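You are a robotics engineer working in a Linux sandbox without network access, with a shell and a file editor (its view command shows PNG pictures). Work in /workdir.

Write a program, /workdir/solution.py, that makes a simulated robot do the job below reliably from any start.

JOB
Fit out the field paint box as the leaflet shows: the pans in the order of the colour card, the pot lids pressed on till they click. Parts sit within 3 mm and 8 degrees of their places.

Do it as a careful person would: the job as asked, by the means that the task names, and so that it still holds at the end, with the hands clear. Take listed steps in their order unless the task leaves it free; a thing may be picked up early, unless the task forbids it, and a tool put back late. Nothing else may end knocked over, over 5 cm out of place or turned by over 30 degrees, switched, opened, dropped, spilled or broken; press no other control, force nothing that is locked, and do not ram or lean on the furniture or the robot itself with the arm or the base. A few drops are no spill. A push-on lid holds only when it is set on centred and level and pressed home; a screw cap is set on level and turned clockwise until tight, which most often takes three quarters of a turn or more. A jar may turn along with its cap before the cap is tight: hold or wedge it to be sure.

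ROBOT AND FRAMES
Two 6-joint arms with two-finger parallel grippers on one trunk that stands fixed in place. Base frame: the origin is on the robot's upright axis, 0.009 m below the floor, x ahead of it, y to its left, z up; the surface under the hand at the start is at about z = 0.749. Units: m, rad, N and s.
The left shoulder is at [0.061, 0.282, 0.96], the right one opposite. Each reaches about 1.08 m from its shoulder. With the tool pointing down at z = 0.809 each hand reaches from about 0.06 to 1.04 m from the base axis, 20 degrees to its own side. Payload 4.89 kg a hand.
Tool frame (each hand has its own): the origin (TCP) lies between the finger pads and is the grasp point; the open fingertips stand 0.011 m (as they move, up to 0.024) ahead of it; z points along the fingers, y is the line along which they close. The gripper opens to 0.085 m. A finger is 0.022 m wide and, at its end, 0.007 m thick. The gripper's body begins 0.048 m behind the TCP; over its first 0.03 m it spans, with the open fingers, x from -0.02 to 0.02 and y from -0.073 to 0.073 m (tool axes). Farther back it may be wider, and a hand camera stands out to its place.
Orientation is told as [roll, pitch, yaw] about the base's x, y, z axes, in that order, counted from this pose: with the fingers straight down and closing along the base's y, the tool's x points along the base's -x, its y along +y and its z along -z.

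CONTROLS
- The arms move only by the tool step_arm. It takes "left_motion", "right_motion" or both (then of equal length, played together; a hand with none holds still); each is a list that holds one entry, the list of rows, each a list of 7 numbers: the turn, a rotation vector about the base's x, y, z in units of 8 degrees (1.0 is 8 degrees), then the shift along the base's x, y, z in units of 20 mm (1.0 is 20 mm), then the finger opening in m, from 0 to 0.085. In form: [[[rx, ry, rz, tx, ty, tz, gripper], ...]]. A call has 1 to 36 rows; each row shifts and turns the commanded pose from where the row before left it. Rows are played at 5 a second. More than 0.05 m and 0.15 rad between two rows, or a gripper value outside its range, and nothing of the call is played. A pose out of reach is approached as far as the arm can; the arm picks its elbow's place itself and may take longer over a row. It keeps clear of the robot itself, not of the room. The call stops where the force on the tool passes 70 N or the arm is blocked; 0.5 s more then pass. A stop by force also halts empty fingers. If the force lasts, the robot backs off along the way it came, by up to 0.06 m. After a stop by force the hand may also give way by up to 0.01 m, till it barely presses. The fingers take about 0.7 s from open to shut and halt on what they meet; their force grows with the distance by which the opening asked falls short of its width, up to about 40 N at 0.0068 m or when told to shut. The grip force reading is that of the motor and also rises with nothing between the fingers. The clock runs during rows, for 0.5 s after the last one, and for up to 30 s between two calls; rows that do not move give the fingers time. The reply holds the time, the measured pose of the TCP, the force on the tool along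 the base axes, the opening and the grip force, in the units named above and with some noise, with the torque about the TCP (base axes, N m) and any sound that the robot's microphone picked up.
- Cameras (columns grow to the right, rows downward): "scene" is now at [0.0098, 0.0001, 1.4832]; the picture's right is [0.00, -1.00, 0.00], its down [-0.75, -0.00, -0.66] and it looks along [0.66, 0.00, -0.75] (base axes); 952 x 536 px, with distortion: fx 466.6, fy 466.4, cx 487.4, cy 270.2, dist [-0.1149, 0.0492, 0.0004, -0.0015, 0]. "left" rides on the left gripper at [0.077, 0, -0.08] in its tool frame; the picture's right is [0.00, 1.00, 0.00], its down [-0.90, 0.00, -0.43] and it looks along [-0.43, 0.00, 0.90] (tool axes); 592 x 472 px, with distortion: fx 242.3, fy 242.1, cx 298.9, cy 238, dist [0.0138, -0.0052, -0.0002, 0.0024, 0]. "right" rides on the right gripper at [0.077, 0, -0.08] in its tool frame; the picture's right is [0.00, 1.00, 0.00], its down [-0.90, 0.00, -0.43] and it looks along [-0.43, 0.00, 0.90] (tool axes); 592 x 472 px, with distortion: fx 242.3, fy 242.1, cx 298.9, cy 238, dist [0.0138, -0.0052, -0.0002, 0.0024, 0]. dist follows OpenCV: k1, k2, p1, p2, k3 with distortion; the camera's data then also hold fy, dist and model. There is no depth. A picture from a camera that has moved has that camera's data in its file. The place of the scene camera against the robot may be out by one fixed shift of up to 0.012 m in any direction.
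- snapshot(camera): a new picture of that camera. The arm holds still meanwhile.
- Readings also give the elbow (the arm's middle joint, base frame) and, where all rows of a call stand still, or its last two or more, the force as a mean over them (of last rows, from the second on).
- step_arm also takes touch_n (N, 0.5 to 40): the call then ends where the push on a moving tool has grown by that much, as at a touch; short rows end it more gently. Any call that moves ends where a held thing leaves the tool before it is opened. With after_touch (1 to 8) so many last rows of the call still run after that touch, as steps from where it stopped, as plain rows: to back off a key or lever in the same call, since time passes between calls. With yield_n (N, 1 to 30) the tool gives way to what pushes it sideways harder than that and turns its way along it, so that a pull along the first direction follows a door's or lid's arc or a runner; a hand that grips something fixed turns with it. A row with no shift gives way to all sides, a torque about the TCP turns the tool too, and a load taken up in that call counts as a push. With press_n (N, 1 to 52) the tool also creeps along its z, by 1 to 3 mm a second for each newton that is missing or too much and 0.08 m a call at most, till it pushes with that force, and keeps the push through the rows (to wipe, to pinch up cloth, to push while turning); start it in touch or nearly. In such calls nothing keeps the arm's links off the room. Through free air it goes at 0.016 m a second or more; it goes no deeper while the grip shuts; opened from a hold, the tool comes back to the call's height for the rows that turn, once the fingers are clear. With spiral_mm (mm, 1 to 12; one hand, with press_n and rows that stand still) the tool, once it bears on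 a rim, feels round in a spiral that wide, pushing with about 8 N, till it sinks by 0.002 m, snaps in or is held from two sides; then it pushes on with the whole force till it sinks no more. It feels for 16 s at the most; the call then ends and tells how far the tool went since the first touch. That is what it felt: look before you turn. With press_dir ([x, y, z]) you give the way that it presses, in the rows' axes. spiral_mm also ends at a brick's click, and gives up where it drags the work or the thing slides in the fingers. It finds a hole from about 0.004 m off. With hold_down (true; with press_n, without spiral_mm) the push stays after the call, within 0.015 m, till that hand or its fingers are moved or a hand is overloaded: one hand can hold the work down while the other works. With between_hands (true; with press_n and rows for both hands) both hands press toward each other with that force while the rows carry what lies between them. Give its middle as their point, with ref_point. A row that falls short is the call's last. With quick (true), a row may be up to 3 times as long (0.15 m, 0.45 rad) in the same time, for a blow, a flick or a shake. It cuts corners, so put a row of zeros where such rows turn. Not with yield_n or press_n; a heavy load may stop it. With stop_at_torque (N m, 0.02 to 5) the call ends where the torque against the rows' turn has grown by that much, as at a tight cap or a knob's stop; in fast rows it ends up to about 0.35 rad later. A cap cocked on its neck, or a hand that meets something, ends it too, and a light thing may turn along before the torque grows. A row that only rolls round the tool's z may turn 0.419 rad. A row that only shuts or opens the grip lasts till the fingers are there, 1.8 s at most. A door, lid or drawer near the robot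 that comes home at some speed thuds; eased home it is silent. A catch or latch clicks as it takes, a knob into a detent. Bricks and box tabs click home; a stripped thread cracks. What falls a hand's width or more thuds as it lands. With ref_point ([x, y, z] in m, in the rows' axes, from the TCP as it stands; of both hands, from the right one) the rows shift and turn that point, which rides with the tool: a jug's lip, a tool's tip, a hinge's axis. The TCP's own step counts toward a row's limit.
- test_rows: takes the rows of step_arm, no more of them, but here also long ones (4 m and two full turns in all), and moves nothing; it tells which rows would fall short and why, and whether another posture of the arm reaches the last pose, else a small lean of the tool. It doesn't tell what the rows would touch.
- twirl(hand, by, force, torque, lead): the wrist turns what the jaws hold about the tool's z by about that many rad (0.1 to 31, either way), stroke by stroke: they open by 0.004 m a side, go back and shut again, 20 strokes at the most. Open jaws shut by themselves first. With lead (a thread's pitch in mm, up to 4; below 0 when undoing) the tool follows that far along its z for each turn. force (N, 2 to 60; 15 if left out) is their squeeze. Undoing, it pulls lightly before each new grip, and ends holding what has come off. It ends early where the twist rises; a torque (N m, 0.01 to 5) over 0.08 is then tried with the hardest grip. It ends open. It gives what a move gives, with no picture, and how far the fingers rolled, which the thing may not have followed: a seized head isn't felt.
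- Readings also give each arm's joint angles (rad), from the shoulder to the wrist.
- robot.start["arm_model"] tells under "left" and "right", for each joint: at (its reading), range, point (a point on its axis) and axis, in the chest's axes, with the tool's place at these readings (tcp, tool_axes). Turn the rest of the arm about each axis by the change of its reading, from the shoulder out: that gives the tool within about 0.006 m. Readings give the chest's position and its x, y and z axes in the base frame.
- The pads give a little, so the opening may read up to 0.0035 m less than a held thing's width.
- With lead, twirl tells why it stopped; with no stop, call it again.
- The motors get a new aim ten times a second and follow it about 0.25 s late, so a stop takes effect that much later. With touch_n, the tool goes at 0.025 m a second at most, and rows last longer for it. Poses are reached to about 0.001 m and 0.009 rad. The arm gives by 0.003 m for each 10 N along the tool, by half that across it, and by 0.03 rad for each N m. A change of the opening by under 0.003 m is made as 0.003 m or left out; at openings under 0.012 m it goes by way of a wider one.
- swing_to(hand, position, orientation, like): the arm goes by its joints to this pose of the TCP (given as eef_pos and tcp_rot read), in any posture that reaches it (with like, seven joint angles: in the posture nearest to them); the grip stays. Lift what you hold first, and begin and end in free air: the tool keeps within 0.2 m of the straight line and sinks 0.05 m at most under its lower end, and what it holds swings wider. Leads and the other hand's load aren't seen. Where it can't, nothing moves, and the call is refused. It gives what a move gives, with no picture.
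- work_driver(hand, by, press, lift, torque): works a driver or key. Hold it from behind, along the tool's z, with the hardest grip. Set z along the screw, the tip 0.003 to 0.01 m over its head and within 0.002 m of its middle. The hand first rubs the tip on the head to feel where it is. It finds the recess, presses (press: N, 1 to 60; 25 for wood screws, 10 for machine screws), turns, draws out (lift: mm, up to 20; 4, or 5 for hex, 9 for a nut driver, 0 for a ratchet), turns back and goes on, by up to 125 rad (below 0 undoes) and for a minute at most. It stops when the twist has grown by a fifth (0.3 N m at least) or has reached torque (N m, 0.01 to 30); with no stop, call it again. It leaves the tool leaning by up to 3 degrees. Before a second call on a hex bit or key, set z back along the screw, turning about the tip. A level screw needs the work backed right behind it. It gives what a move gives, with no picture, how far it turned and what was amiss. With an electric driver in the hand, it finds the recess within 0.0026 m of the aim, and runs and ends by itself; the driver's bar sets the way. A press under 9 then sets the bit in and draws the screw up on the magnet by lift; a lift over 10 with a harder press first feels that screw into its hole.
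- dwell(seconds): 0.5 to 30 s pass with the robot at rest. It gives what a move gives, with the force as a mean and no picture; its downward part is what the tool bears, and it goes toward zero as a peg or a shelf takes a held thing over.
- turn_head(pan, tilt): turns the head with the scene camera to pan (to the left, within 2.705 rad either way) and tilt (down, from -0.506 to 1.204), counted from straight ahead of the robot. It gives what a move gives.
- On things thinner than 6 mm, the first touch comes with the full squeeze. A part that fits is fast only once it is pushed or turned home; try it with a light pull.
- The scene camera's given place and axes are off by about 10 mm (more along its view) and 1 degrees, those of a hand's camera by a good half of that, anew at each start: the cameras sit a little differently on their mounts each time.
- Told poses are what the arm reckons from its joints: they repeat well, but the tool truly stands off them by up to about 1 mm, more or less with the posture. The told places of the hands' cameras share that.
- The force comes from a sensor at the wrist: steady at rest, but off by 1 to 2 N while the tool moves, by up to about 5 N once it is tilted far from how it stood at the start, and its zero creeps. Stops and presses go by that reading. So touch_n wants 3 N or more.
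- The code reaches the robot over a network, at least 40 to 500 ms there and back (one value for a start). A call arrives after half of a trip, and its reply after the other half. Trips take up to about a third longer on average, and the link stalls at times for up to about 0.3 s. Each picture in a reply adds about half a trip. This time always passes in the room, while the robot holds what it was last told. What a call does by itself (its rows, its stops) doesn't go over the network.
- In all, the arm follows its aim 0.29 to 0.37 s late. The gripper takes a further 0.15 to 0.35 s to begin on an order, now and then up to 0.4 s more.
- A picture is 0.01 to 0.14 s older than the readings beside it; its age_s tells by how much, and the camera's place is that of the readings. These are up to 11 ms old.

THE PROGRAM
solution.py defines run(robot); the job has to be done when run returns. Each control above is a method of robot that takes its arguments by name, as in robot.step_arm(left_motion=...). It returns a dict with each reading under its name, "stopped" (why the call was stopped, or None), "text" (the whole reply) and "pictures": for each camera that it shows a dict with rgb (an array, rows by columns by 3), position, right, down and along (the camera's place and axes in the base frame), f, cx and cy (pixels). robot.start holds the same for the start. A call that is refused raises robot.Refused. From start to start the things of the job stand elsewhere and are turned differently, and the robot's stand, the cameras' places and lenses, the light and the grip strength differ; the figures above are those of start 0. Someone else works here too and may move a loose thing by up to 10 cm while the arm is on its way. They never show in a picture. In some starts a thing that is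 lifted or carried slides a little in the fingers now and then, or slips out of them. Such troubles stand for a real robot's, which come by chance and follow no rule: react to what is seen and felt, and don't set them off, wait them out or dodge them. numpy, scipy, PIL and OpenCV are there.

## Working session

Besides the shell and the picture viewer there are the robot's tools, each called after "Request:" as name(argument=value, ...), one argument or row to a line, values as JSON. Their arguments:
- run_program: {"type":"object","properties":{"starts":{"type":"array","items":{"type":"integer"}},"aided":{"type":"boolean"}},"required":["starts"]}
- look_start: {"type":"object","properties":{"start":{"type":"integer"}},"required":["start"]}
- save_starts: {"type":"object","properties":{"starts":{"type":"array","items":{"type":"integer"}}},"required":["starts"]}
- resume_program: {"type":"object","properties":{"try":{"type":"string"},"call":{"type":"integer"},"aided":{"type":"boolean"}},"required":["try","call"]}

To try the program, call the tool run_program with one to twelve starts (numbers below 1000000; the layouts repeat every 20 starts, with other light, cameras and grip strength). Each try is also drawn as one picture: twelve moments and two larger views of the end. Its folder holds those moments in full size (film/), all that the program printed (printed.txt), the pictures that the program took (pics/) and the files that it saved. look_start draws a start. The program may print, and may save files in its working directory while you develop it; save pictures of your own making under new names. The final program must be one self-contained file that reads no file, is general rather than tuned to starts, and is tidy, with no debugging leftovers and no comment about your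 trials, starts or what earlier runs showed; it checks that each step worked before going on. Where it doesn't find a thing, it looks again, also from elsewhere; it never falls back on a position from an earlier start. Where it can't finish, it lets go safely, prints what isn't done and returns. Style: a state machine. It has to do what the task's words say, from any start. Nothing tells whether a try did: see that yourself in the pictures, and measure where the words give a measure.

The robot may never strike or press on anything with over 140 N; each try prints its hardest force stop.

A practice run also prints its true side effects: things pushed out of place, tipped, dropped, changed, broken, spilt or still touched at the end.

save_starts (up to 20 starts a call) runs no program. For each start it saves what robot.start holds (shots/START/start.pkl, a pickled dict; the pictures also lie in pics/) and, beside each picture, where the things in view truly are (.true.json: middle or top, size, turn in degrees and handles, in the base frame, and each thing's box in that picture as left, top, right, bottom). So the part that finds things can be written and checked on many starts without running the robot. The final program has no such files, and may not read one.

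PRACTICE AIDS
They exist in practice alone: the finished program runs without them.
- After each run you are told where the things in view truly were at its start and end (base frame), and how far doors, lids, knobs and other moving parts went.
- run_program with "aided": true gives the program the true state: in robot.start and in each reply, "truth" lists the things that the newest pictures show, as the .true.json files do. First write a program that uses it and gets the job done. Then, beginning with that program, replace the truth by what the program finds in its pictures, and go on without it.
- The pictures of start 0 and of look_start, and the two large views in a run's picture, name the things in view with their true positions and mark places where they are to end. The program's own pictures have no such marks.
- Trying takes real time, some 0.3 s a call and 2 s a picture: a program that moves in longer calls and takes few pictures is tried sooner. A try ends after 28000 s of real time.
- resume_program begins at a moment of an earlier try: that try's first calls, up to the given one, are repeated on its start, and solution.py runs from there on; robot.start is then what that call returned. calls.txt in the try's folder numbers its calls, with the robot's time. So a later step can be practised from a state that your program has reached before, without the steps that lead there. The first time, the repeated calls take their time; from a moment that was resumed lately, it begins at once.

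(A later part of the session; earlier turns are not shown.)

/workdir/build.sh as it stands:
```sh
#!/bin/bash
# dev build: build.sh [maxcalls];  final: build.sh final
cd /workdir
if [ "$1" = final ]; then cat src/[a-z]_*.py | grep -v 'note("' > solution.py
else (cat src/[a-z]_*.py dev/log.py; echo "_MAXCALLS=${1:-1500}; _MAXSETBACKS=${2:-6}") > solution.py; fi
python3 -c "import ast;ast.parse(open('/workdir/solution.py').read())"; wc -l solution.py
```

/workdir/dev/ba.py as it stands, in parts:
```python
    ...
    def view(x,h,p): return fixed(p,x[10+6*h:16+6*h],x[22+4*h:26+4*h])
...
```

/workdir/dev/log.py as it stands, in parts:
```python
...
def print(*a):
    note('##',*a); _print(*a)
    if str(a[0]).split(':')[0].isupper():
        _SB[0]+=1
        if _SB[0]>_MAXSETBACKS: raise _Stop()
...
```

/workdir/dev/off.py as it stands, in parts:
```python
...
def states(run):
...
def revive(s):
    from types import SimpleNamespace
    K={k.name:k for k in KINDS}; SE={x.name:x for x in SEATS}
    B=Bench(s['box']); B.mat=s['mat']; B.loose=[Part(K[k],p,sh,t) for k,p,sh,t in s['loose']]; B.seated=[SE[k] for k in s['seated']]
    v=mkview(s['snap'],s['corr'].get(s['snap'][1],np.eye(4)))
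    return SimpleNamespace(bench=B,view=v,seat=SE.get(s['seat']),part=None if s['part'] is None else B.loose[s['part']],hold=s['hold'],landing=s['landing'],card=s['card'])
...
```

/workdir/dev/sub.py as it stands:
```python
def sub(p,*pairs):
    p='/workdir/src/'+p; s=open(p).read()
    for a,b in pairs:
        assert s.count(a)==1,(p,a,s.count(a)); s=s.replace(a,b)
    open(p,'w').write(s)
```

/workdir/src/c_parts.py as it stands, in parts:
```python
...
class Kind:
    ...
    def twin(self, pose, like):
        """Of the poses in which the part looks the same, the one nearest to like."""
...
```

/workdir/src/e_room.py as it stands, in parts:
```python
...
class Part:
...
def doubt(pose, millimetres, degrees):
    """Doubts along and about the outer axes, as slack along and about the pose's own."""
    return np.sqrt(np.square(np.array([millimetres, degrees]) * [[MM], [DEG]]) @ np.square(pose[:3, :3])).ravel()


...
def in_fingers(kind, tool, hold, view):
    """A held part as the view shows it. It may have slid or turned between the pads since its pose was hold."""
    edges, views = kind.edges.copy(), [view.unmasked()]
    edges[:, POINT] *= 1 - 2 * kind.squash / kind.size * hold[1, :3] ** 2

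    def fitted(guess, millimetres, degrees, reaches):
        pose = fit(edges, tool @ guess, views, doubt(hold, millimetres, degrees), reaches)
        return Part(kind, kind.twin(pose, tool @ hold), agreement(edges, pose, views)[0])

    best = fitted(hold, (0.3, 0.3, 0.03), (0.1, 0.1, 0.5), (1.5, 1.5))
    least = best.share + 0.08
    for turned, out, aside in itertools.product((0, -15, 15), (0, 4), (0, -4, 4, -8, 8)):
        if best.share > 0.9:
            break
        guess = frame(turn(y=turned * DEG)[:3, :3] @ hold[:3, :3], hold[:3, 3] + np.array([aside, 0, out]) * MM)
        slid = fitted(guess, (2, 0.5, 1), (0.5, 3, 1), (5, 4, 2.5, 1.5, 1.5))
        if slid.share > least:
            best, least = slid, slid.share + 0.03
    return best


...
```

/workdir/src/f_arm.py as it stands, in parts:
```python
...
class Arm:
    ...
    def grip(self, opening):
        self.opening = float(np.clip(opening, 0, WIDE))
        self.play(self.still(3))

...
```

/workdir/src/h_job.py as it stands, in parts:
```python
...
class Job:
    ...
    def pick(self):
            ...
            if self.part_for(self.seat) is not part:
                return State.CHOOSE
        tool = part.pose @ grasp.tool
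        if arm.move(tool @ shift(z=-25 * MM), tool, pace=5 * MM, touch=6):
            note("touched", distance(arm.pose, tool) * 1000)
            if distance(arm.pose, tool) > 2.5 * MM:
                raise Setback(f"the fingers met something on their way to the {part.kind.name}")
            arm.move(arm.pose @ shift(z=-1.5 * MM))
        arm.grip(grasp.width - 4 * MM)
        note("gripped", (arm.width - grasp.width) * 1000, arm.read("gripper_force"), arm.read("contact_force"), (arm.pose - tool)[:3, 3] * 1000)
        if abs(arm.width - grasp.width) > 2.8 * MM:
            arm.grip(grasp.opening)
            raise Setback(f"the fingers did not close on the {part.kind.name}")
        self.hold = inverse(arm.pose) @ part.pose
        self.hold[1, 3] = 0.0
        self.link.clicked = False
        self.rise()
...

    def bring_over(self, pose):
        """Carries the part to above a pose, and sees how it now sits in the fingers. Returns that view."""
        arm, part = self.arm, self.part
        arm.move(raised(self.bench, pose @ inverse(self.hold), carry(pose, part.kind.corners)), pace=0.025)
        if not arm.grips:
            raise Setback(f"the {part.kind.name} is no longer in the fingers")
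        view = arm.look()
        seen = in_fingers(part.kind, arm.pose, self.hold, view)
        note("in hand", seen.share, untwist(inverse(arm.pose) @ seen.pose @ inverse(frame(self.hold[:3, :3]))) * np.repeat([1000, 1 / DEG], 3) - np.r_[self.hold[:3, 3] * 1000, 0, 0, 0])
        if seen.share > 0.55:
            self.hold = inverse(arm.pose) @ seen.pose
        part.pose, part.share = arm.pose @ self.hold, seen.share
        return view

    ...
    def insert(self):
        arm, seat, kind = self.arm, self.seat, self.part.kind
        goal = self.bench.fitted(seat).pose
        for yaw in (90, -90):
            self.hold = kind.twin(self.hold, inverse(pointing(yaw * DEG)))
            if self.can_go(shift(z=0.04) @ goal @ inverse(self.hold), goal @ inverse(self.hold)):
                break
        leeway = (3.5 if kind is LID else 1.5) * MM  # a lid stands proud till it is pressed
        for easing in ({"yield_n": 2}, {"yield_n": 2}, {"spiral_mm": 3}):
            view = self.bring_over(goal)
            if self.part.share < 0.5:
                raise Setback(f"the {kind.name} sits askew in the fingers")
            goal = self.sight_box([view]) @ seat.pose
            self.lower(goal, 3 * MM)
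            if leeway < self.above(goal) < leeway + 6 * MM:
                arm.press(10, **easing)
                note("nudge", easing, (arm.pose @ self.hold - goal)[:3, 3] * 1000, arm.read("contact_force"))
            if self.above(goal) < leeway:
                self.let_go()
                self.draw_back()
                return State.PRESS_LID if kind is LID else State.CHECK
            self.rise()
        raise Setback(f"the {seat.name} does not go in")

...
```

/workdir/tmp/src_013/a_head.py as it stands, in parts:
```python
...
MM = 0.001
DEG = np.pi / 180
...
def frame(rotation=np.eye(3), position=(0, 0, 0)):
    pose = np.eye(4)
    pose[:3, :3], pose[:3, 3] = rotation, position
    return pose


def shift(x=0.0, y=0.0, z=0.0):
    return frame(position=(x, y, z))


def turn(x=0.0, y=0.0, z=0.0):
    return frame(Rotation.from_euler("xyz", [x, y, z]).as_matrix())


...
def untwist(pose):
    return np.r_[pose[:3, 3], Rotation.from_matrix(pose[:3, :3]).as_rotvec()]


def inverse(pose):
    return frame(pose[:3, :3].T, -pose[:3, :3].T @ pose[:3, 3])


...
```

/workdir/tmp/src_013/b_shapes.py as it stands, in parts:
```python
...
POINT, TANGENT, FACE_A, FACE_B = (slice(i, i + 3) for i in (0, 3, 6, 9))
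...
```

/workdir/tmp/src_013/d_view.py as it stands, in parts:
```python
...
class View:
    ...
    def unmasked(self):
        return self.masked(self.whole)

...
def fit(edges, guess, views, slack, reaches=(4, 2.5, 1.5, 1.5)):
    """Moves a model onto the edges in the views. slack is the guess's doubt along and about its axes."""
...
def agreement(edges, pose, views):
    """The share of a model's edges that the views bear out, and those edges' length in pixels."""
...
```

```bash
cd /workdir/dev && cat off.py t14.py s.py c.py v.py log.py sub.py; ls /workdir /workdir/tries 2>/dev/null | head -80; nproc
```

```text
"""offline helpers"""
import sys,glob,pickle,os,json,time
SRC=sorted(glob.glob('/workdir/src/[a-z]_*.py'))
for f in SRC: exec(compile(open(f).read(),f,'exec'))
np.set_printoptions(suppress=True,linewidth=170,precision=2)
def readlog(run):
    out=[]
    with open(f'/workdir/runs/{run}/log.pkl','rb') as f:
        while True:
            try: out.append(pickle.load(f))
            except EOFError: return out
def snaps(run):
    """[(call number, camera, picture, reading)]"""
    out=[];rd=None
    files=sorted((p for p in glob.glob(f'/workdir/runs/{run}/pics/*.png') if not os.path.basename(p).startswith('000_')),key=lambda p:int(os.path.basename(p).split('_')[0]))
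    k=0
    for n,(name,kw,rep) in enumerate(readlog(run)):
        if isinstance(rep,dict) and 't' in rep: rd={**(rd or {}),**rep}
        if name=='snapshot':
            c=kw['camera']; p=dict(rep['pictures'][c]); assert c in files[k]
            p['file']=files[k]; k+=1; out.append((n,c,p,rd))
    return out
def mkview(s,corr=np.eye(4)):
    n,c,p,rd=s
    v=View(dict(p,rgb=cv2.imread(p['file'])[...,::-1]),corr); v.cam=c
    if c!='scene':
        v.tool=shift(*rd[c+'_eef_pos'])@turn(*rd[c+'_tcp_rot'])@DOWN
        v=v.behind(carry(v.tool,hand_bodies(rd[c+'_gripper_width'])),3)
    return v
def survey(run):
    S=snaps(run); out={}
    out['scene']=mkview(S[0])
    for h in ('left','right'):
        corr,box=pickle.load(open(f'/workdir/runs/{run}/{h}.pkl','rb'))
        out[h]=box,[mkview(s,corr) for s in S if s[1]==h]
    return out
def truth(n):
    T={}
    for f in sorted(glob.glob(f'/workdir/shots/{n%20}/pics/000_*.true.json')):
        for t in json.load(open(f))['things']: T[(t['name'],tuple(t['centre']))]=t
    return list(T.values())
def save(im,name='a'):
    cv2.imwrite(f'/workdir/tmp/{name}.png',np.clip(im,0,255).astype(np.uint8)[...,::-1] if im.ndim==3 else np.clip(im,0,255).astype(np.uint8))
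def tile(ims,cols):
    ims=list(ims)+[np.zeros_like(ims[0])]*(-len(ims)%cols)
    return np.vstack([np.hstack(ims[i:i+cols]) for i in range(0,len(ims),cols)])
note=print
def states(run):
    out={}
    with open(f'/workdir/runs/{run}/states.pkl','rb') as f:
        while True:
            try: s=pickle.load(f); out[s['n']]=s
            except EOFError: break
    for s in snaps(run):
        if s[0] in out: out[s[0]]['snap']=s
    return out
def revive(s):
    from types import SimpleNamespace
    K={k.name:k for k in KINDS}; SE={x.name:x for x in SEATS}
    B=Bench(s['box']); B.mat=s['mat']; B.loose=[Part(K[k],p,sh,t) for k,p,sh,t in s['loose']]; B.seated=[SE[k] for k in s['seated']]
    v=mkview(s['snap'],s['corr'].get(s['snap'][1],np.eye(4)))
    return SimpleNamespace(bench=B,view=v,seat=SE.get(s['seat']),part=None if s['part'] is None else B.loose[s['part']],hold=s['hold'],landing=s['landing'],card=s['card'])
def overlay(v,edges,pose,w=45,k=4,text=''):
    u=v.project(pose[:3,3]).round()
    im=cv2.resize(cv2.getRectSubPix(((v.rgb/255)**.75*255).astype(np.uint8),(2*w+1,2*w+1),tuple(u)),None,fx=k,fy=k,interpolation=cv2.INTER_CUBIC)
    m=match(edges,pose,v,1.5)
    for p,d in zip(m.pixels,m.distinct*np.clip(1.8-abs(m.offsets),0,1)): cv2.circle(im,tuple(((p-u+w+.5)*k).astype(int).tolist()),2,(255-255*d,255*d,0),-1)
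    im=np.ascontiguousarray(cv2.resize(im,(364,364),interpolation=cv2.INTER_AREA)[::-1,::-1]); cv2.putText(im,text,(3,15),0,.5,(255,255,0),1)
    return im
def job(r):
    j=Job.__new__(Job); j.bench,j.part,j.seat,j.hold,j.card=r.bench,r.part,r.seat,r.hold,r.card
    return j
def vw(S,n): return mkview(S[n]['snap'],S[n]['corr'].get(S[n]['snap'][1],np.eye(4)))
from off import *
for run in ('013_start2','013_start8'):
    S=states(run)
    for n,s in S.items():
        if 'insert' in s['stack']:
            r=revive(s); t=time.time(); q=in_fingers(r.part.kind,r.view.tool,r.hold,r.view)
            print(n,r.part.kind.name,round(q.share,2),untwist(inverse(r.view.tool)@q.pose@inverse(frame(r.hold[:3,:3])))*np.repeat([1000,1/DEG],3)-np.r_[r.hold[:3,3]*1000,0,0,0],round(time.time()-t,1))
import off
S=states('013_start8')
for n in list(S)[-3:]:
    r=revive(S[n]); b=spot_box(r.view,r.bench.box@shift(.02,.03),0.12,[0],np.arange(-10,11,2)*DEG,r.bench.seated); print(n,None if b is None else untwist(inverse(r.bench.box)@b)*1000)
for run,a,b in (('013_start8',712,724),('013_start8',668,681),('013_start2',697,711),('013_start2',224,238)):
    S=states(run); ns=[n for n in S if a<=n<=b]; print(ns); r=revive(S[ns[-1]]); V=[vw(S,n) for n in ns]; j=job(r); box=j.sight_box(V)
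    for seat in (SEATS[2:] if a in(712,697) else [PANS[6]]): j.seen_in(seat,V,box,rise=2,lean=5)
"""s.py runprefix : anomalies and stats; also tmp/a.png with the end views"""
import sys,glob,re,numpy as np,collections,cv2,os
np.set_printoptions(suppress=True,linewidth=170,precision=2)
ST=collections.defaultdict(list); ims=[]
for d in sorted(glob.glob(f'/workdir/runs/{sys.argv[1]}*')):
    print('==',d.split('/')[-1]); kind=None; last=None
    for l in open(d+'/notes.txt'):
        l=l.rstrip(); w=l.split()
        if len(w)<2 or not w[0].isdigit(): continue
        v=[float(x) for x in re.findall(r'-?\d+\.\d+',l)]; k=w[1]; odd=True
        if k=='plan':
            kind=next((x for x in ('lid','pan','rail','pot','brush','eraser') if x in w),'other'); odd='aside' in w or v[0]>3 or v[2]>1; aside='aside' in w
        elif k=='found': odd=int(w[0])>75 or v[0]<(0.88 if w[2] not in('pot','brush') else 0.8) or v[4]>1
        elif k=='calibrated': odd=int(w[0])>75
        elif k=='pre': odd=v[0]<0.7 or max(map(abs,v[1:4]))>1.3; ST['pre '+kind].append(v)
        elif k=='gripped': odd=abs(v[0])>1.1 or v[1]<12 or max(map(abs,v[2:5]))>4.5 or max(map(abs,v[5:]))>1.7
        elif k=='in': odd=v[0]<0.68 or max(map(abs,v[1:4]))>1.6 or abs(v[5])>1.5; ST['in '+kind].append(v)
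        elif k=='box': odd=v[0]<0.75 or max(map(abs,v[2:]))>1.3
        elif k=='lowered':
            odd=max(map(abs,v[:2]))>1.3 or not -2<v[2]<(3.5 if kind=='lid' else 1.5)
            if not aside: ST['low '+kind].append(v[:3])
        elif k=='sits':
            kk=next(x for x in ('lid','pan','rail','pot','brush','eraser') if x in w); nv=int(re.search(r' (\d) \d\.\d\d ',l)[1])
            odd=v[0]<0.7 or max(map(abs,v[1:4]))>1.5 or max(map(abs,v[4:]))>3.5; ST[f'sits{min(nv,2)} '+kk].append(v)
        elif k=='lid': odd=False; ST['lid touch'].append(v[:3])
        elif k=='press':
            odd=False
            if 'True' in l: ST['click'].append([float(w[2])]+v)
        if odd: print('  ',l.split('; the comm')[0][:170])
    p=sorted(glob.glob(d+'/pics/*.png'),key=lambda p:int(os.path.basename(p).split('_')[0]))[-4]
    im=np.ascontiguousarray(cv2.imread(p)[::-1,::-1]); im=cv2.resize(im[150:,60:540],None,fx=1.3,fy=1.3,interpolation=cv2.INTER_CUBIC); cv2.putText(im,d.split('/')[-1],(5,20),0,.7,(0,255,255),2); ims.append(im)
if 'stats' in sys.argv:
    for k in sorted(ST): a=np.array(ST[k]); print(k,len(a),'mean',a.mean(0),'sd',a.std(0),'min0',a[:,0].min())
c=min(3,len(ims)) if len(ims)!=4 else 2; ims+=[ims[0]*0]*(-len(ims)%c)
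cv2.imwrite('/workdir/tmp/a.png',np.vstack([np.hstack(ims[i:i+c]) for i in range(0,len(ims),c)]))
"""c.py run a-b ... : calls in brief"""
from off import *
L=readlog(sys.argv[1])
for r in sys.argv[2:]:
    a,b=map(int,r.split('-'))
    for n in range(a,min(b+1,len(L))):
        name,kw,rep=L[n]
        h=next((k[:-7] for k in kw if k.endswith('_motion')),None)
        if name=='step_arm' and isinstance(rep,dict):
            rows=np.array(kw[h+'_motion'][0])
            print(n,h[0],len(rows),'d',rows[:,3:6].sum(0)*20,'op',round(rows[-1,6]*1000,1),{k:v for k,v in kw.items() if 'motion' not in k},'t',rep['t'],'pos',np.array(rep[h+'_eef_pos'])*1000,'rot',(np.array(rep[h+'_tcp_rot'])/DEG).round(1),'F',rep[h+'_contact_force'],'w',round(rep[h+'_gripper_width']*1000,1),rep[h+'_gripper_force'],(rep['stopped'] or '').split(';')[0][11:],[l for l in rep['text'].split('\n') if l.startswith('heard')] or '')
        else: print(n,name,rep if isinstance(rep,str) else rep['text'][:100] if name=='test_rows' else '')
"""v.py run call call ... : show the snapshots taken at (or just before) these calls; z = zoom on fingers"""
from off import *
run=sys.argv[1]; S=snaps(run); ims=[]; zoom='z' in sys.argv
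for a in sys.argv[2:]:
    if a=='z': continue
    s=[s for s in S if s[0]<=int(a)][-1]; im=cv2.imread(s[2]['file'])[::-1,::-1,::-1]
    if zoom: im=cv2.resize(im[110:268,195:393],(592,472),interpolation=cv2.INTER_CUBIC)
    im=cv2.resize(np.ascontiguousarray(im),(592,472)); cv2.putText(im,f'{s[0]} {s[1]}',(5,20),0,.7,(255,255,0),2); ims.append(im)
save(tile(ims,min(3,len(ims))))


import pickle as _pickle, time as _time
_N=[0]; _nf=[]
def _fmt(a):
    if isinstance(a,(np.ndarray,list,tuple)): return '['+' '.join(_fmt(b) for b in a)+']'
    return f'{a:.2f}' if isinstance(a,(float,np.floating)) else str(a)
def note(*a):
    if not _nf: _nf.append(open('notes.txt','w'))
    _nf[0].write(f'{_N[0]} '+' '.join(map(_fmt,a))+'\n'); _nf[0].flush()
_print=print
_SB=[0]
def print(*a):
    note('##',*a); _print(*a)
    if str(a[0]).split(':')[0].isupper():
        _SB[0]+=1
        if _SB[0]>_MAXSETBACKS: raise _Stop()
class _Log:
    def __init__(self, robot):
        self._r=robot; self.Refused=robot.Refused; self.start=robot.start
        self._f=open('log.pkl','wb'); self._put('start',{},robot.start)
    def _put(self,name,kw,rep):
        if isinstance(rep,dict) and rep.get('pictures'):
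            rep=dict(rep,pictures={c:dict(p,rgb=None) for c,p in rep['pictures'].items()})
        _pickle.dump((name,kw,rep),self._f); self._f.flush()
    def __getattr__(self,name):
        def call(**kw):
            _N[0]+=1
            if _N[0]>_MAXCALLS: raise _Stop()
            try: rep=getattr(self._r,name)(**kw)
            except self.Refused as e:
                self._put(name,kw,str(e)); raise
            if name=='snapshot' and _J: _dump(_J[0])
            self._put(name,kw,rep); return rep
        return call
_J=[]; _ji=Job.__init__; _sf=[]
def _init(self,robot): _ji(self,robot); _J.append(self)
Job.__init__=_init
def _dump(j):
    import sys
    if not _sf: _sf.append(open('states.pkl','wb'))
    f=sys._getframe(); st=[]
    while f: st.append(f.f_code.co_name); f=f.f_back
    b=j.bench
    if b is None: return
    _pickle.dump(dict(n=_N[0],stack=st[4:9],corr={a.name:a.correction for a in j.arms},box=b.box,mat=b.mat,loose=[(p.kind.name,p.pose,p.share,p.tints) for p in b.loose],
        seated=[s.name for s in b.seated],seat=j.seat and j.seat.name,part=b.loose.index(j.part) if j.part in b.loose else None,hold=j.hold,landing=j.landing,card=j.card),_sf[0]); _sf[0].flush()
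class _Stop(BaseException): pass
_run=run
def run(robot):
    t=_time.time(); c=_time.process_time()
    try: _run(_Log(robot))
    except _Stop: print('cut')
    print('real',round(_time.time()-t),'cpu',round(_time.process_time()-c))
def sub(p,*pairs):
    p='/workdir/src/'+p; s=open(p).read()
    for a,b in pairs:
        assert s.count(a)==1,(p,a,s.count(a)); s=s.replace(a,b)
    open(p,'w').write(s)
/workdir:
build.sh
dev
pics
runs
shots
solution.py
src
start0
tmp
2
```

```bash
cd /workdir/dev && export OMP_NUM_THREADS=1 && cat > t15.py <<'E'
from off import *
def study(kind,tool,hold,view):
    edges, views = kind.edges.copy(), [view.unmasked()]
    edges[:, POINT] *= 1 - 2 * kind.squash / kind.size * hold[1, :3] ** 2
    def fitted(guess, millimetres, degrees, reaches):
        pose = fit(edges, tool @ guess, views, doubt(hold, millimetres, degrees), reaches)
        return Part(kind, kind.twin(pose, tool @ hold), agreement(edges, pose, views)[0])
    def d(q): return untwist(inverse(tool)@q.pose@inverse(frame(hold[:3,:3])))*np.repeat([1000,1/DEG],3)-np.r_[hold[:3,3]*1000,0,0,0]
    a=fitted(hold, (0.3, 0.3, 0.03), (0.1, 0.1, 0.5), (1.5, 1.5))
    T=[fitted(shift(aside*MM,0,out*MM)@hold,(2,.5,1),(.2,.3,.7),(5,4,2.5,1.5,1.5)) for out in (0,4) for aside in (0,-4,4,-8,8)]
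    R=[fitted(frame(turn(y=t * DEG)[:3, :3] @ hold[:3, :3], hold[:3, 3] + np.array([aside, 0, out]) * MM),(2,.5,1),(.5,3,1),(5,4,2.5,1.5,1.5)) for t in (0,-15,15) for out in (0,4) for aside in (0,-4,4,-8,8)]
    t=max(T,key=lambda p:p.share); r=max(R,key=lambda p:p.share)
    return a.share,t.share,d(t)[:3],r.share,d(r)[[0,2,4]]
for run in sys.argv[1:]:
    S=states(run); print(run)
    for n,s in S.items():
        if 'bring_over' in s['stack']:
            r=revive(s); o=study(r.part.kind,r.view.tool,r.hold,r.view)
            if o[0]<0.9 and max(o[1],o[3])>o[0]+0.06: print(n,r.part.kind.name,'aside' if r.landing is not None else '','%.2f | T %.2f'%o[:2],o[2],'| R %.2f'%o[3],o[4])
E
(python3 t15.py 015_start0 015_start3 > ../tmp/o1 &  python3 t15.py 015_start9 015_start18 > ../tmp/o2; wait); cat ../tmp/o1 ../tmp/o2
```

```text
015_start0
341 lid  0.69 | T 0.81 [-1.12 -0.35  0.45] | R 0.82 [-0.71 -0.    1.66]
363 lid  0.78 | T 0.84 [-2.25  0.1   3.  ] | R 0.85 [-1.9   3.14 -4.41]
383 brush  0.72 | T 0.78 [-0.96 -0.08  0.14] | R 0.79 [-1.45  3.01  3.03]
398 eraser  0.72 | T 0.78 [-1.96  0.43  3.1 ] | R 0.76 [-1.64  2.69  1.66]
015_start3
267 pan aside 0.63 | T 0.74 [-0.69  0.41  2.43] | R 0.73 [-1.17  3.29  1.32]
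396 pan aside 0.78 | T 0.85 [-1.3  -0.49  0.67] | R 0.88 [-1.68  0.82 -2.08]
421 pan  0.26 | T 0.96 [-0.81 -0.25  3.74] | R 0.96 [-1.62  4.43 -3.75]
524 lid  0.74 | T 0.81 [-0.87 -0.21  1.13] | R 0.81 [  2.85  -0.39 -16.63]
559 lid  0.67 | T 0.82 [-0.72 -0.65  0.62] | R 0.79 [-0.33  0.24  2.16]
638 eraser  0.82 | T 0.81 [ 0.3  -0.07  0.2 ] | R 0.89 [0.01 0.22 6.02]
015_start9
232 pan  0.30 | T 0.84 [ 0.93 -0.18  1.25] | R 0.83 [-1.02  3.53 -2.91]
434 lid  0.72 | T 0.81 [-1.27 -0.19  0.51] | R 0.81 [-1.06  0.26  1.26]
456 lid  0.79 | T 0.84 [-0.5  -0.3   0.49] | R 0.86 [-0.07  0.01  1.96]
492 eraser  0.75 | T 0.79 [-0.24  0.24  0.25] | R 0.86 [-0.43  0.2   4.9 ]
015_start18
110 pan aside 0.66 | T 0.68 [-0.04 -0.12  4.33] | R 0.83 [ 1.19  1.67 12.87]
141 pan aside 0.67 | T 0.72 [-2.3  0.3  4.1] | R 0.84 [  3.12   3.81 -21.9 ]
194 pan  0.86 | T 0.89 [-0.13 -0.43 -0.24] | R 0.94 [-0.42 -0.04 -1.92]
318 pan aside 0.70 | T 0.71 [-0.17 -0.17  0.11] | R 0.77 [ -1.36   4.24 -16.86]
477 pan  0.85 | T 0.91 [-0.76  0.    2.61] | R 0.92 [-0.9   2.69 -1.1 ]
556 lid  0.69 | T 0.79 [-1.63 -0.1   0.62] | R 0.88 [-0.33 -0.85  3.98]
592 eraser  0.22 | T 0.82 [1.04 0.68 0.39] | R 0.84 [0.9  0.32 8.48]
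598 eraser  0.56 | T 0.83 [-1.06 -0.81 -0.19] | R 0.79 [-1.01 -0.24  1.79]
```

```bash
cd /workdir/dev && python3 s.py 015 | cut -c1-130 | head -230
```

```text
== 015_start0
   36 found rail 0.84 [239.85 290.24 -2.34] 0.00
   36 found pan 0.85 [-25.40 398.80 0.62] 0.00
   70 found lid 1.00 [-106.88 -357.13 -4.21] 21.09
   70 found pan 0.83 [-25.45 -417.48 -1.87] 27.41
   132 plan pan 3 of the card right 5.18 yaw 58.69 lean 19.10 aside 5
   155 aside 1.00 [-0.64 0.26 0.22]
   228 sits pan 7 of the card 1 0.89 [-0.09 -1.60 -0.15 -1.01 0.06 0.11]
   341 in hand 0.82 [-0.71 -0.31 -0.00 0.09 1.66 -0.01]
   355 plan lid of the near pot right 0.38 yaw -14.82 lean 21.09  0
   394 gripped -0.80 11.70 [-0.30 0.20 3.30] [0.40 -0.05 0.68]
   418 ## The paint box is fitted out.
   418 ## real 565 cpu 56
== 015_start18
   36 found pan 0.99 [-113.31 272.88 -3.05] 18.20
   70 found pan 0.96 [-76.45 -444.75 -8.46] 180.00
   70 found pan 0.87 [-115.18 -175.74 -4.04] 36.48
   97 lowered [-0.20 0.55 2.59] [-0.90 -1.30 -1.00] True
   98 nudge {'yield_n': 2} [-0.13 0.63 -0.12] [1.10 0.00 9.10]
   103 plan None right 15.68 yaw 7.96 lean 55.00 aside 0
   110 in hand 0.82 [1.44 -0.16 1.20 0.35 12.89 -0.26]
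   126 aside 0.90 [-0.29 -3.22 0.57]
   132 paint [[0.73 83.54] [0.00 85.77]] [90.00 90.00]
   134 plan None right 13.21 yaw -89.52 lean 0.00 aside 2
   141 in hand 0.84 [3.12 0.33 3.81 0.04 -21.90 -0.01]
   157 aside 0.16 [3.30 1.59 -0.39]
   157 ## SET_ASIDE: the pan did not stay as it was put down
   170 found pan 1.00 [121.16 -368.25 1.10] 0.00
   234 plan pan 5 of the card left 4.80 yaw 30.77 lean 20.00 aside 3
   257 aside 1.00 [-0.13 0.00 0.37]
   295 ## INSERT: the left arm stopped in row 13 (left hand): the held thing left the tool
   309 found pan 0.96 [-60.36 173.31 0.96] 180.00
   311 plan None left 15.29 yaw 60.53 lean 55.00 aside 0
   334 aside 0.89 [-0.40 0.95 -0.02]
   340 paint [[1.00 83.87] [0.23 83.86]] [90.00 90.00]
   342 plan None left 7.32 yaw 90.26 lean 55.00 aside 0
   365 aside 0.99 [-0.07 0.01 0.43]
   411 plan pan 10 of the card right 0.83 yaw -22.47 lean 36.48  0
   445 plan pan 12 of the card left 4.90 yaw -58.08 lean 20.89 aside 4
   468 aside 0.98 [0.64 0.13 0.20]
   497 sits far pot 1 0.56 [-0.18 -0.22 -0.38 -0.77 0.26 0.18]
   536 lowered [0.63 0.04 6.57] [0.20 0.00 0.00] True
   537 nudge {'yield_n': 2} [0.61 -0.03 1.47] [-0.30 -0.40 9.60]
   556 in hand 0.88 [-0.33 0.29 -0.85 -0.07 3.98 -0.07]
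   588 gripped -0.90 9.10 [-0.90 0.00 -0.20] [-0.21 0.55 0.37]
   592 in hand 0.82 [1.01 0.70 0.07 0.02 7.26 0.08]
   594 lowered [-0.15 -0.68 5.62] [-1.60 -0.30 0.00] True
   595 nudge {'yield_n': 2} [0.80 -0.68 3.03] [-2.90 1.90 8.00]
   598 in hand 0.77 [0.14 -0.27 -1.62 0.11 2.33 -0.38]
   600 lowered [-0.20 -0.49 4.91] [-1.20 0.30 0.10] True
   601 nudge {'yield_n': 2} [0.34 0.25 0.70] [-5.10 -0.10 5.30]
   619 ## The paint box is fitted out.
   619 ## real 825 cpu 70
== 015_start3
   36 found pan 0.87 [-36.15 384.18 0.67] 0.00
   70 found pan 0.83 [59.93 -417.36 -1.50] 29.55
   135 gripped -4.00 0.10 [-0.40 0.50 -0.10] [-0.95 -0.21 -0.27]
   136 ## PICK: the fingers did not close on the pan
   149 found pan 0.98 [-137.91 19.74 -7.95] 0.00
   173 in hand 0.62 [0.49 -0.61 0.00 -0.01 -0.01 -0.03]
   183 plan pan 5 of the card left 4.64 yaw 10.99 lean 20.00 aside 3
   206 aside 0.99 [-0.19 0.01 0.25]
   244 ## INSERT: the left arm stopped in row 22 (left hand): the held thing left the tool
   258 found pan 0.93 [-0.15 163.88 0.82] 180.00
   260 plan None left 15.44 yaw 9.40 lean 55.00 aside 0
   267 in hand 0.73 [-0.74 0.42 2.72 0.01 1.40 0.27]
   283 aside 0.91 [0.63 -1.87 0.13]
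   289 paint [[0.90 84.26] [0.15 84.57]] [90.00 90.00]
   291 plan None left 7.57 yaw -89.14 lean 35.00 aside 1
   297 ## SET_ASIDE: the left arm stopped in row 8 (left hand): the held thing left the tool
   311 found pan 0.91 [144.87 207.38 8.79] 90.00
   317 paint [[0.94 82.29] [0.01 86.10]] [90.00 90.00]
   319 plan None left 7.38 yaw -77.23 lean 35.00 aside 0
   342 aside 0.99 [-0.31 0.28 0.35]
   381 in hand 0.63 [0.46 -0.50 0.00 -0.00 -0.01 -0.04]
   389 plan pan 10 of the card right 4.66 yaw -83.25 lean 9.55 aside 1
   396 in hand 0.88 [-1.68 -0.49 0.82 -0.06 -2.08 0.12]
   412 aside 0.99 [-0.56 -0.21 0.57]
   421 in hand 0.95 [0.23 -0.24 2.25 -0.01 -1.04 -0.05]
   446 plan pan 12 of the card left 4.64 yaw -20.62 lean 20.00 aside 3
   469 aside 0.98 [1.14 -0.15 0.37]
   510 lowered [0.14 0.10 4.24] [-1.10 -0.60 1.10] True
   511 nudge {'yield_n': 2} [-0.12 0.30 -0.06] [-2.30 -0.20 7.60]
   514 sits near pot 1 0.67 [0.16 -0.30 -0.20 -0.51 -0.30 0.80]
   526 lowered [0.07 -0.12 7.22] [0.50 0.30 0.80] True
   527 nudge {'yield_n': 2} [0.38 0.24 6.32] [-0.90 -0.40 9.30]
   532 lowered [0.46 0.39 6.37] [-0.10 0.20 0.90] True
   533 nudge {'yield_n': 2} [0.48 0.53 5.67] [-0.30 -1.40 9.10]
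   538 lowered [-0.18 -0.84 6.78] [0.00 -0.10 0.80] True
   539 nudge {'spiral_mm': 3} [-0.72 -0.55 1.48] [0.00 0.20 2.50]
   559 in hand 0.79 [-0.33 -0.57 0.24 0.03 2.16 -0.02]
   561 lowered [-0.06 -0.29 6.61] [-0.90 -0.30 1.10] True
   562 nudge {'yield_n': 2} [0.58 0.27 0.41] [-1.70 0.10 8.90]
   592 gripped -0.80 11.40 [-1.70 -0.20 3.30] [0.45 -0.21 0.37]
   593 ## PICK: the left arm stopped in row 5 (left hand): the held thing left the tool
   607 found eraser 0.98 [89.04 264.44 0.90] 0.00
   612 gripped -0.80 10.80 [-1.00 -0.80 1.20] [0.05 0.00 -0.12]
   615 ## INSERT: the left arm stopped in row 5 (left hand): the held thing left the tool
   629 found eraser 0.96 [71.57 221.33 0.28] 0.00
   634 gripped -0.80 11.00 [-0.80 -0.50 0.60] [0.20 -0.27 -0.35]
   658 ## The paint box is fitted out.
   658 ## real 810 cpu 82
== 015_start9
   36 found pan 0.94 [-121.32 256.66 -5.98] 90.00
   70 found pan 0.96 [-112.85 -206.01 -3.43] 21.04
   107 paint [[0.04 115.74] [1.00 35.74]] [90.00 90.00]
   109 plan None left 12.53 yaw -11.87 lean 0.00 aside 0
   132 aside 0.94 [0.82 0.43 0.24]
   138 paint [[0.98 104.06] [0.17 102.07]] [90.00 90.00]
   140 plan None left 7.76 yaw -90.04 lean 55.00 aside 0
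   163 aside 1.00 [-0.00 -0.01 0.33]
   232 in hand 0.82 [0.67 -0.17 1.68 -0.05 0.18 0.20]
   239 plan pan 6 of the card right 0.57 yaw 80.66 lean 21.04  0
   246 ## INSERT: the right arm stopped in row 10 (right hand): the held thing left the tool
   260 found pan 0.94 [48.83 -66.48 9.35] 90.00
   266 paint [[0.82 103.08] [0.37 103.47]] [90.00 90.00]
   268 plan None right 12.82 yaw 83.49 lean 35.00 aside 0
   272 gripped 0.00 19.70 [-0.20 -1.20 6.90] [0.19 -0.77 1.06]
   291 aside 1.00 [0.04 -0.36 0.54]
   436 lowered [0.09 -0.19 6.20] [-1.20 -0.60 1.30] True
   437 nudge {'yield_n': 2} [0.19 0.51 -0.30] [-1.30 0.10 8.80]
   492 in hand 0.86 [-0.43 0.27 0.20 0.02 4.90 -0.08]
   512 ## The paint box is fitted out.
   512 ## real 654 cpu 67
```

```bash
cd /workdir/dev && export OMP_NUM_THREADS=1 && python3 - <<'E'
from sub import sub
sub('e_room.py',('''    least = best.share + 0.08
    for turned, out, aside in itertools.product((0, -15, 15), (0, 4), (0, -4, 4, -8, 8)):
        if best.share > 0.9:
            break
        guess = frame(turn(y=turned * DEG)[:3, :3] @ hold[:3, :3], hold[:3, 3] + np.array([aside, 0, out]) * MM)
        slid = fitted(guess, (2, 0.5, 1), (0.5, 3, 1), (5, 4, 2.5, 1.5, 1.5))
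        if slid.share > least:
            best, least = slid, slid.share + 0.03
''','''    merit = best.share
    for turned, out, aside in itertools.product((0, -12, 12, -24, 24), (0, 4), (0, -4, 4, -8, 8)):
        rarity = 0.08 + 0.015 * np.hypot(out, aside) + (0.2 if turned else 0)
        if merit + rarity < 1:
            guess = frame(turn(y=turned * DEG)[:3, :3] @ hold[:3, :3], hold[:3, 3] + np.array([aside, 0, out]) * MM)
            slid = fitted(guess, (0.3, 0.3, 0.6), (0.2, 3 if turned else 0.2, 0.7), (5, 4, 2.5, 1.5, 1.5))
            if slid.share - rarity > merit:
                best, merit = slid, slid.share - rarity
'''))
sub('h_job.py',('''({"yield_n": 2}, {"yield_n": 2}, {"spiral_mm": 3})''','''({"yield_n": 2}, {"spiral_mm": 3}) * 2'''),
 ('arm.grip(grasp.width - 4 * MM)','arm.grip(grasp.width - 4 * MM - 2 * part.kind.squash)'))
E
cat > t15.py <<'E'
from off import *
for run in sys.argv[1:]:
    S=states(run); print(run); T=0
    for n,s in S.items():
        if 'bring_over' in s['stack']:
            r=revive(s); t=time.time(); q=in_fingers(r.part.kind,r.view.tool,r.hold,r.view); T+=time.time()-t
            d=untwist(inverse(r.view.tool)@q.pose@inverse(frame(r.hold[:3,:3])))*np.repeat([1000,1/DEG],3)-np.r_[r.hold[:3,3]*1000,0,0,0]
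            if abs(d[2])>0.1 or q.share<0.7 or abs(d[0])>0.8: print(n,r.part.kind.name,'aside' if r.landing is not None else '',round(q.share,2),d)
    print(T)
E
(python3 t15.py 015_start0 015_start3 > ../tmp/o1 &  python3 t15.py 015_start9 015_start18 > ../tmp/o2; wait); cat ../tmp/o1 ../tmp/o2; grep -A3 '^421 in' ../runs/015_start3/notes.txt; grep -A3 '^232 in' ../runs/015_start9/notes.txt; grep 'found eraser' ../runs/015_start3/notes.txt
```

```text
015_start0
139 pan aside 0.87 [ 0.17  0.11  0.13 -0.05 -0.    0.08]
341 lid  0.69 [-0.36 -0.08 -0.    0.    0.01  0.  ]
0.42470240592956543
015_start3
124 pan  0.68 [-0.04 -0.51 -0.   -0.    0.01 -0.06]
173 pan  0.62 [ 0.49 -0.61  0.   -0.01 -0.01 -0.03]
267 pan aside 0.73 [ 0.4   0.17  0.36 -0.01 -0.01 -0.  ]
381 pan  0.63 [ 0.46 -0.5   0.   -0.   -0.01 -0.04]
421 pan  0.93 [ 0.43 -0.15  1.98  0.   -0.04 -0.1 ]
435 pan  0.94 [ 0.84 -0.17  0.01 -0.   -0.01  0.08]
559 lid  0.67 [-0.06 -0.08 -0.    0.    0.01  0.  ]
1.1415796279907227
015_start9
232 pan  0.86 [ 0.47 -0.13  1.73 -0.   -0.02 -0.02]
0.4466698169708252
015_start18
110 pan aside 0.66 [-0.11 -0.11 -0.    0.04  0.   -0.04]
141 pan aside 0.67 [ 0.05  0.21  0.   -0.   -0.01  0.04]
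318 pan aside 0.7 [-0.05 -0.14 -0.01 -0.01  0.    0.  ]
477 pan  0.85 [ 1.04  0.08  0.01  0.   -0.   -0.07]
556 lid  0.84 [-0.3   0.2  -0.55  0.   -0.   -0.03]
592 eraser  0.74 [ 0.3   0.26  1.19 -0.01  0.01  0.21]
598 eraser  0.74 [-0.31 -0.51 -0.92 -0.02  0.02 -0.3 ]
0.823695182800293
421 in hand 0.95 [0.23 -0.24 2.25 -0.01 -1.04 -0.05]
421 box 1.00 2011.20 [-0.12 -0.05 -0.10]
423 lowered [0.86 -0.09 0.92] [0.10 0.70 -0.20] True
426 box 0.99 2272.37 [0.11 0.08 0.12]
232 in hand 0.82 [0.67 -0.17 1.68 -0.05 0.18 0.20]
232 box 0.99 2874.91 [0.16 -0.01 -0.10]
234 lowered [0.43 -0.04 0.48] [-0.10 -0.20 1.20] True
237 box 1.00 2829.56 [0.04 -0.11 0.07]
36 found eraser 0.96 [88.21 264.91 0.80] 0.00
607 found eraser 0.98 [89.04 264.44 0.90] 0.00
629 found eraser 0.96 [71.57 221.33 0.28] 0.00
```

```bash
cd /workdir && ./build.sh 1200 10 && df -h /workdir | tail -1 && du -sh runs
```

```text
1588 solution.py
/dev/vda        252G  2.5G   79G   4% /
956M	runs
```

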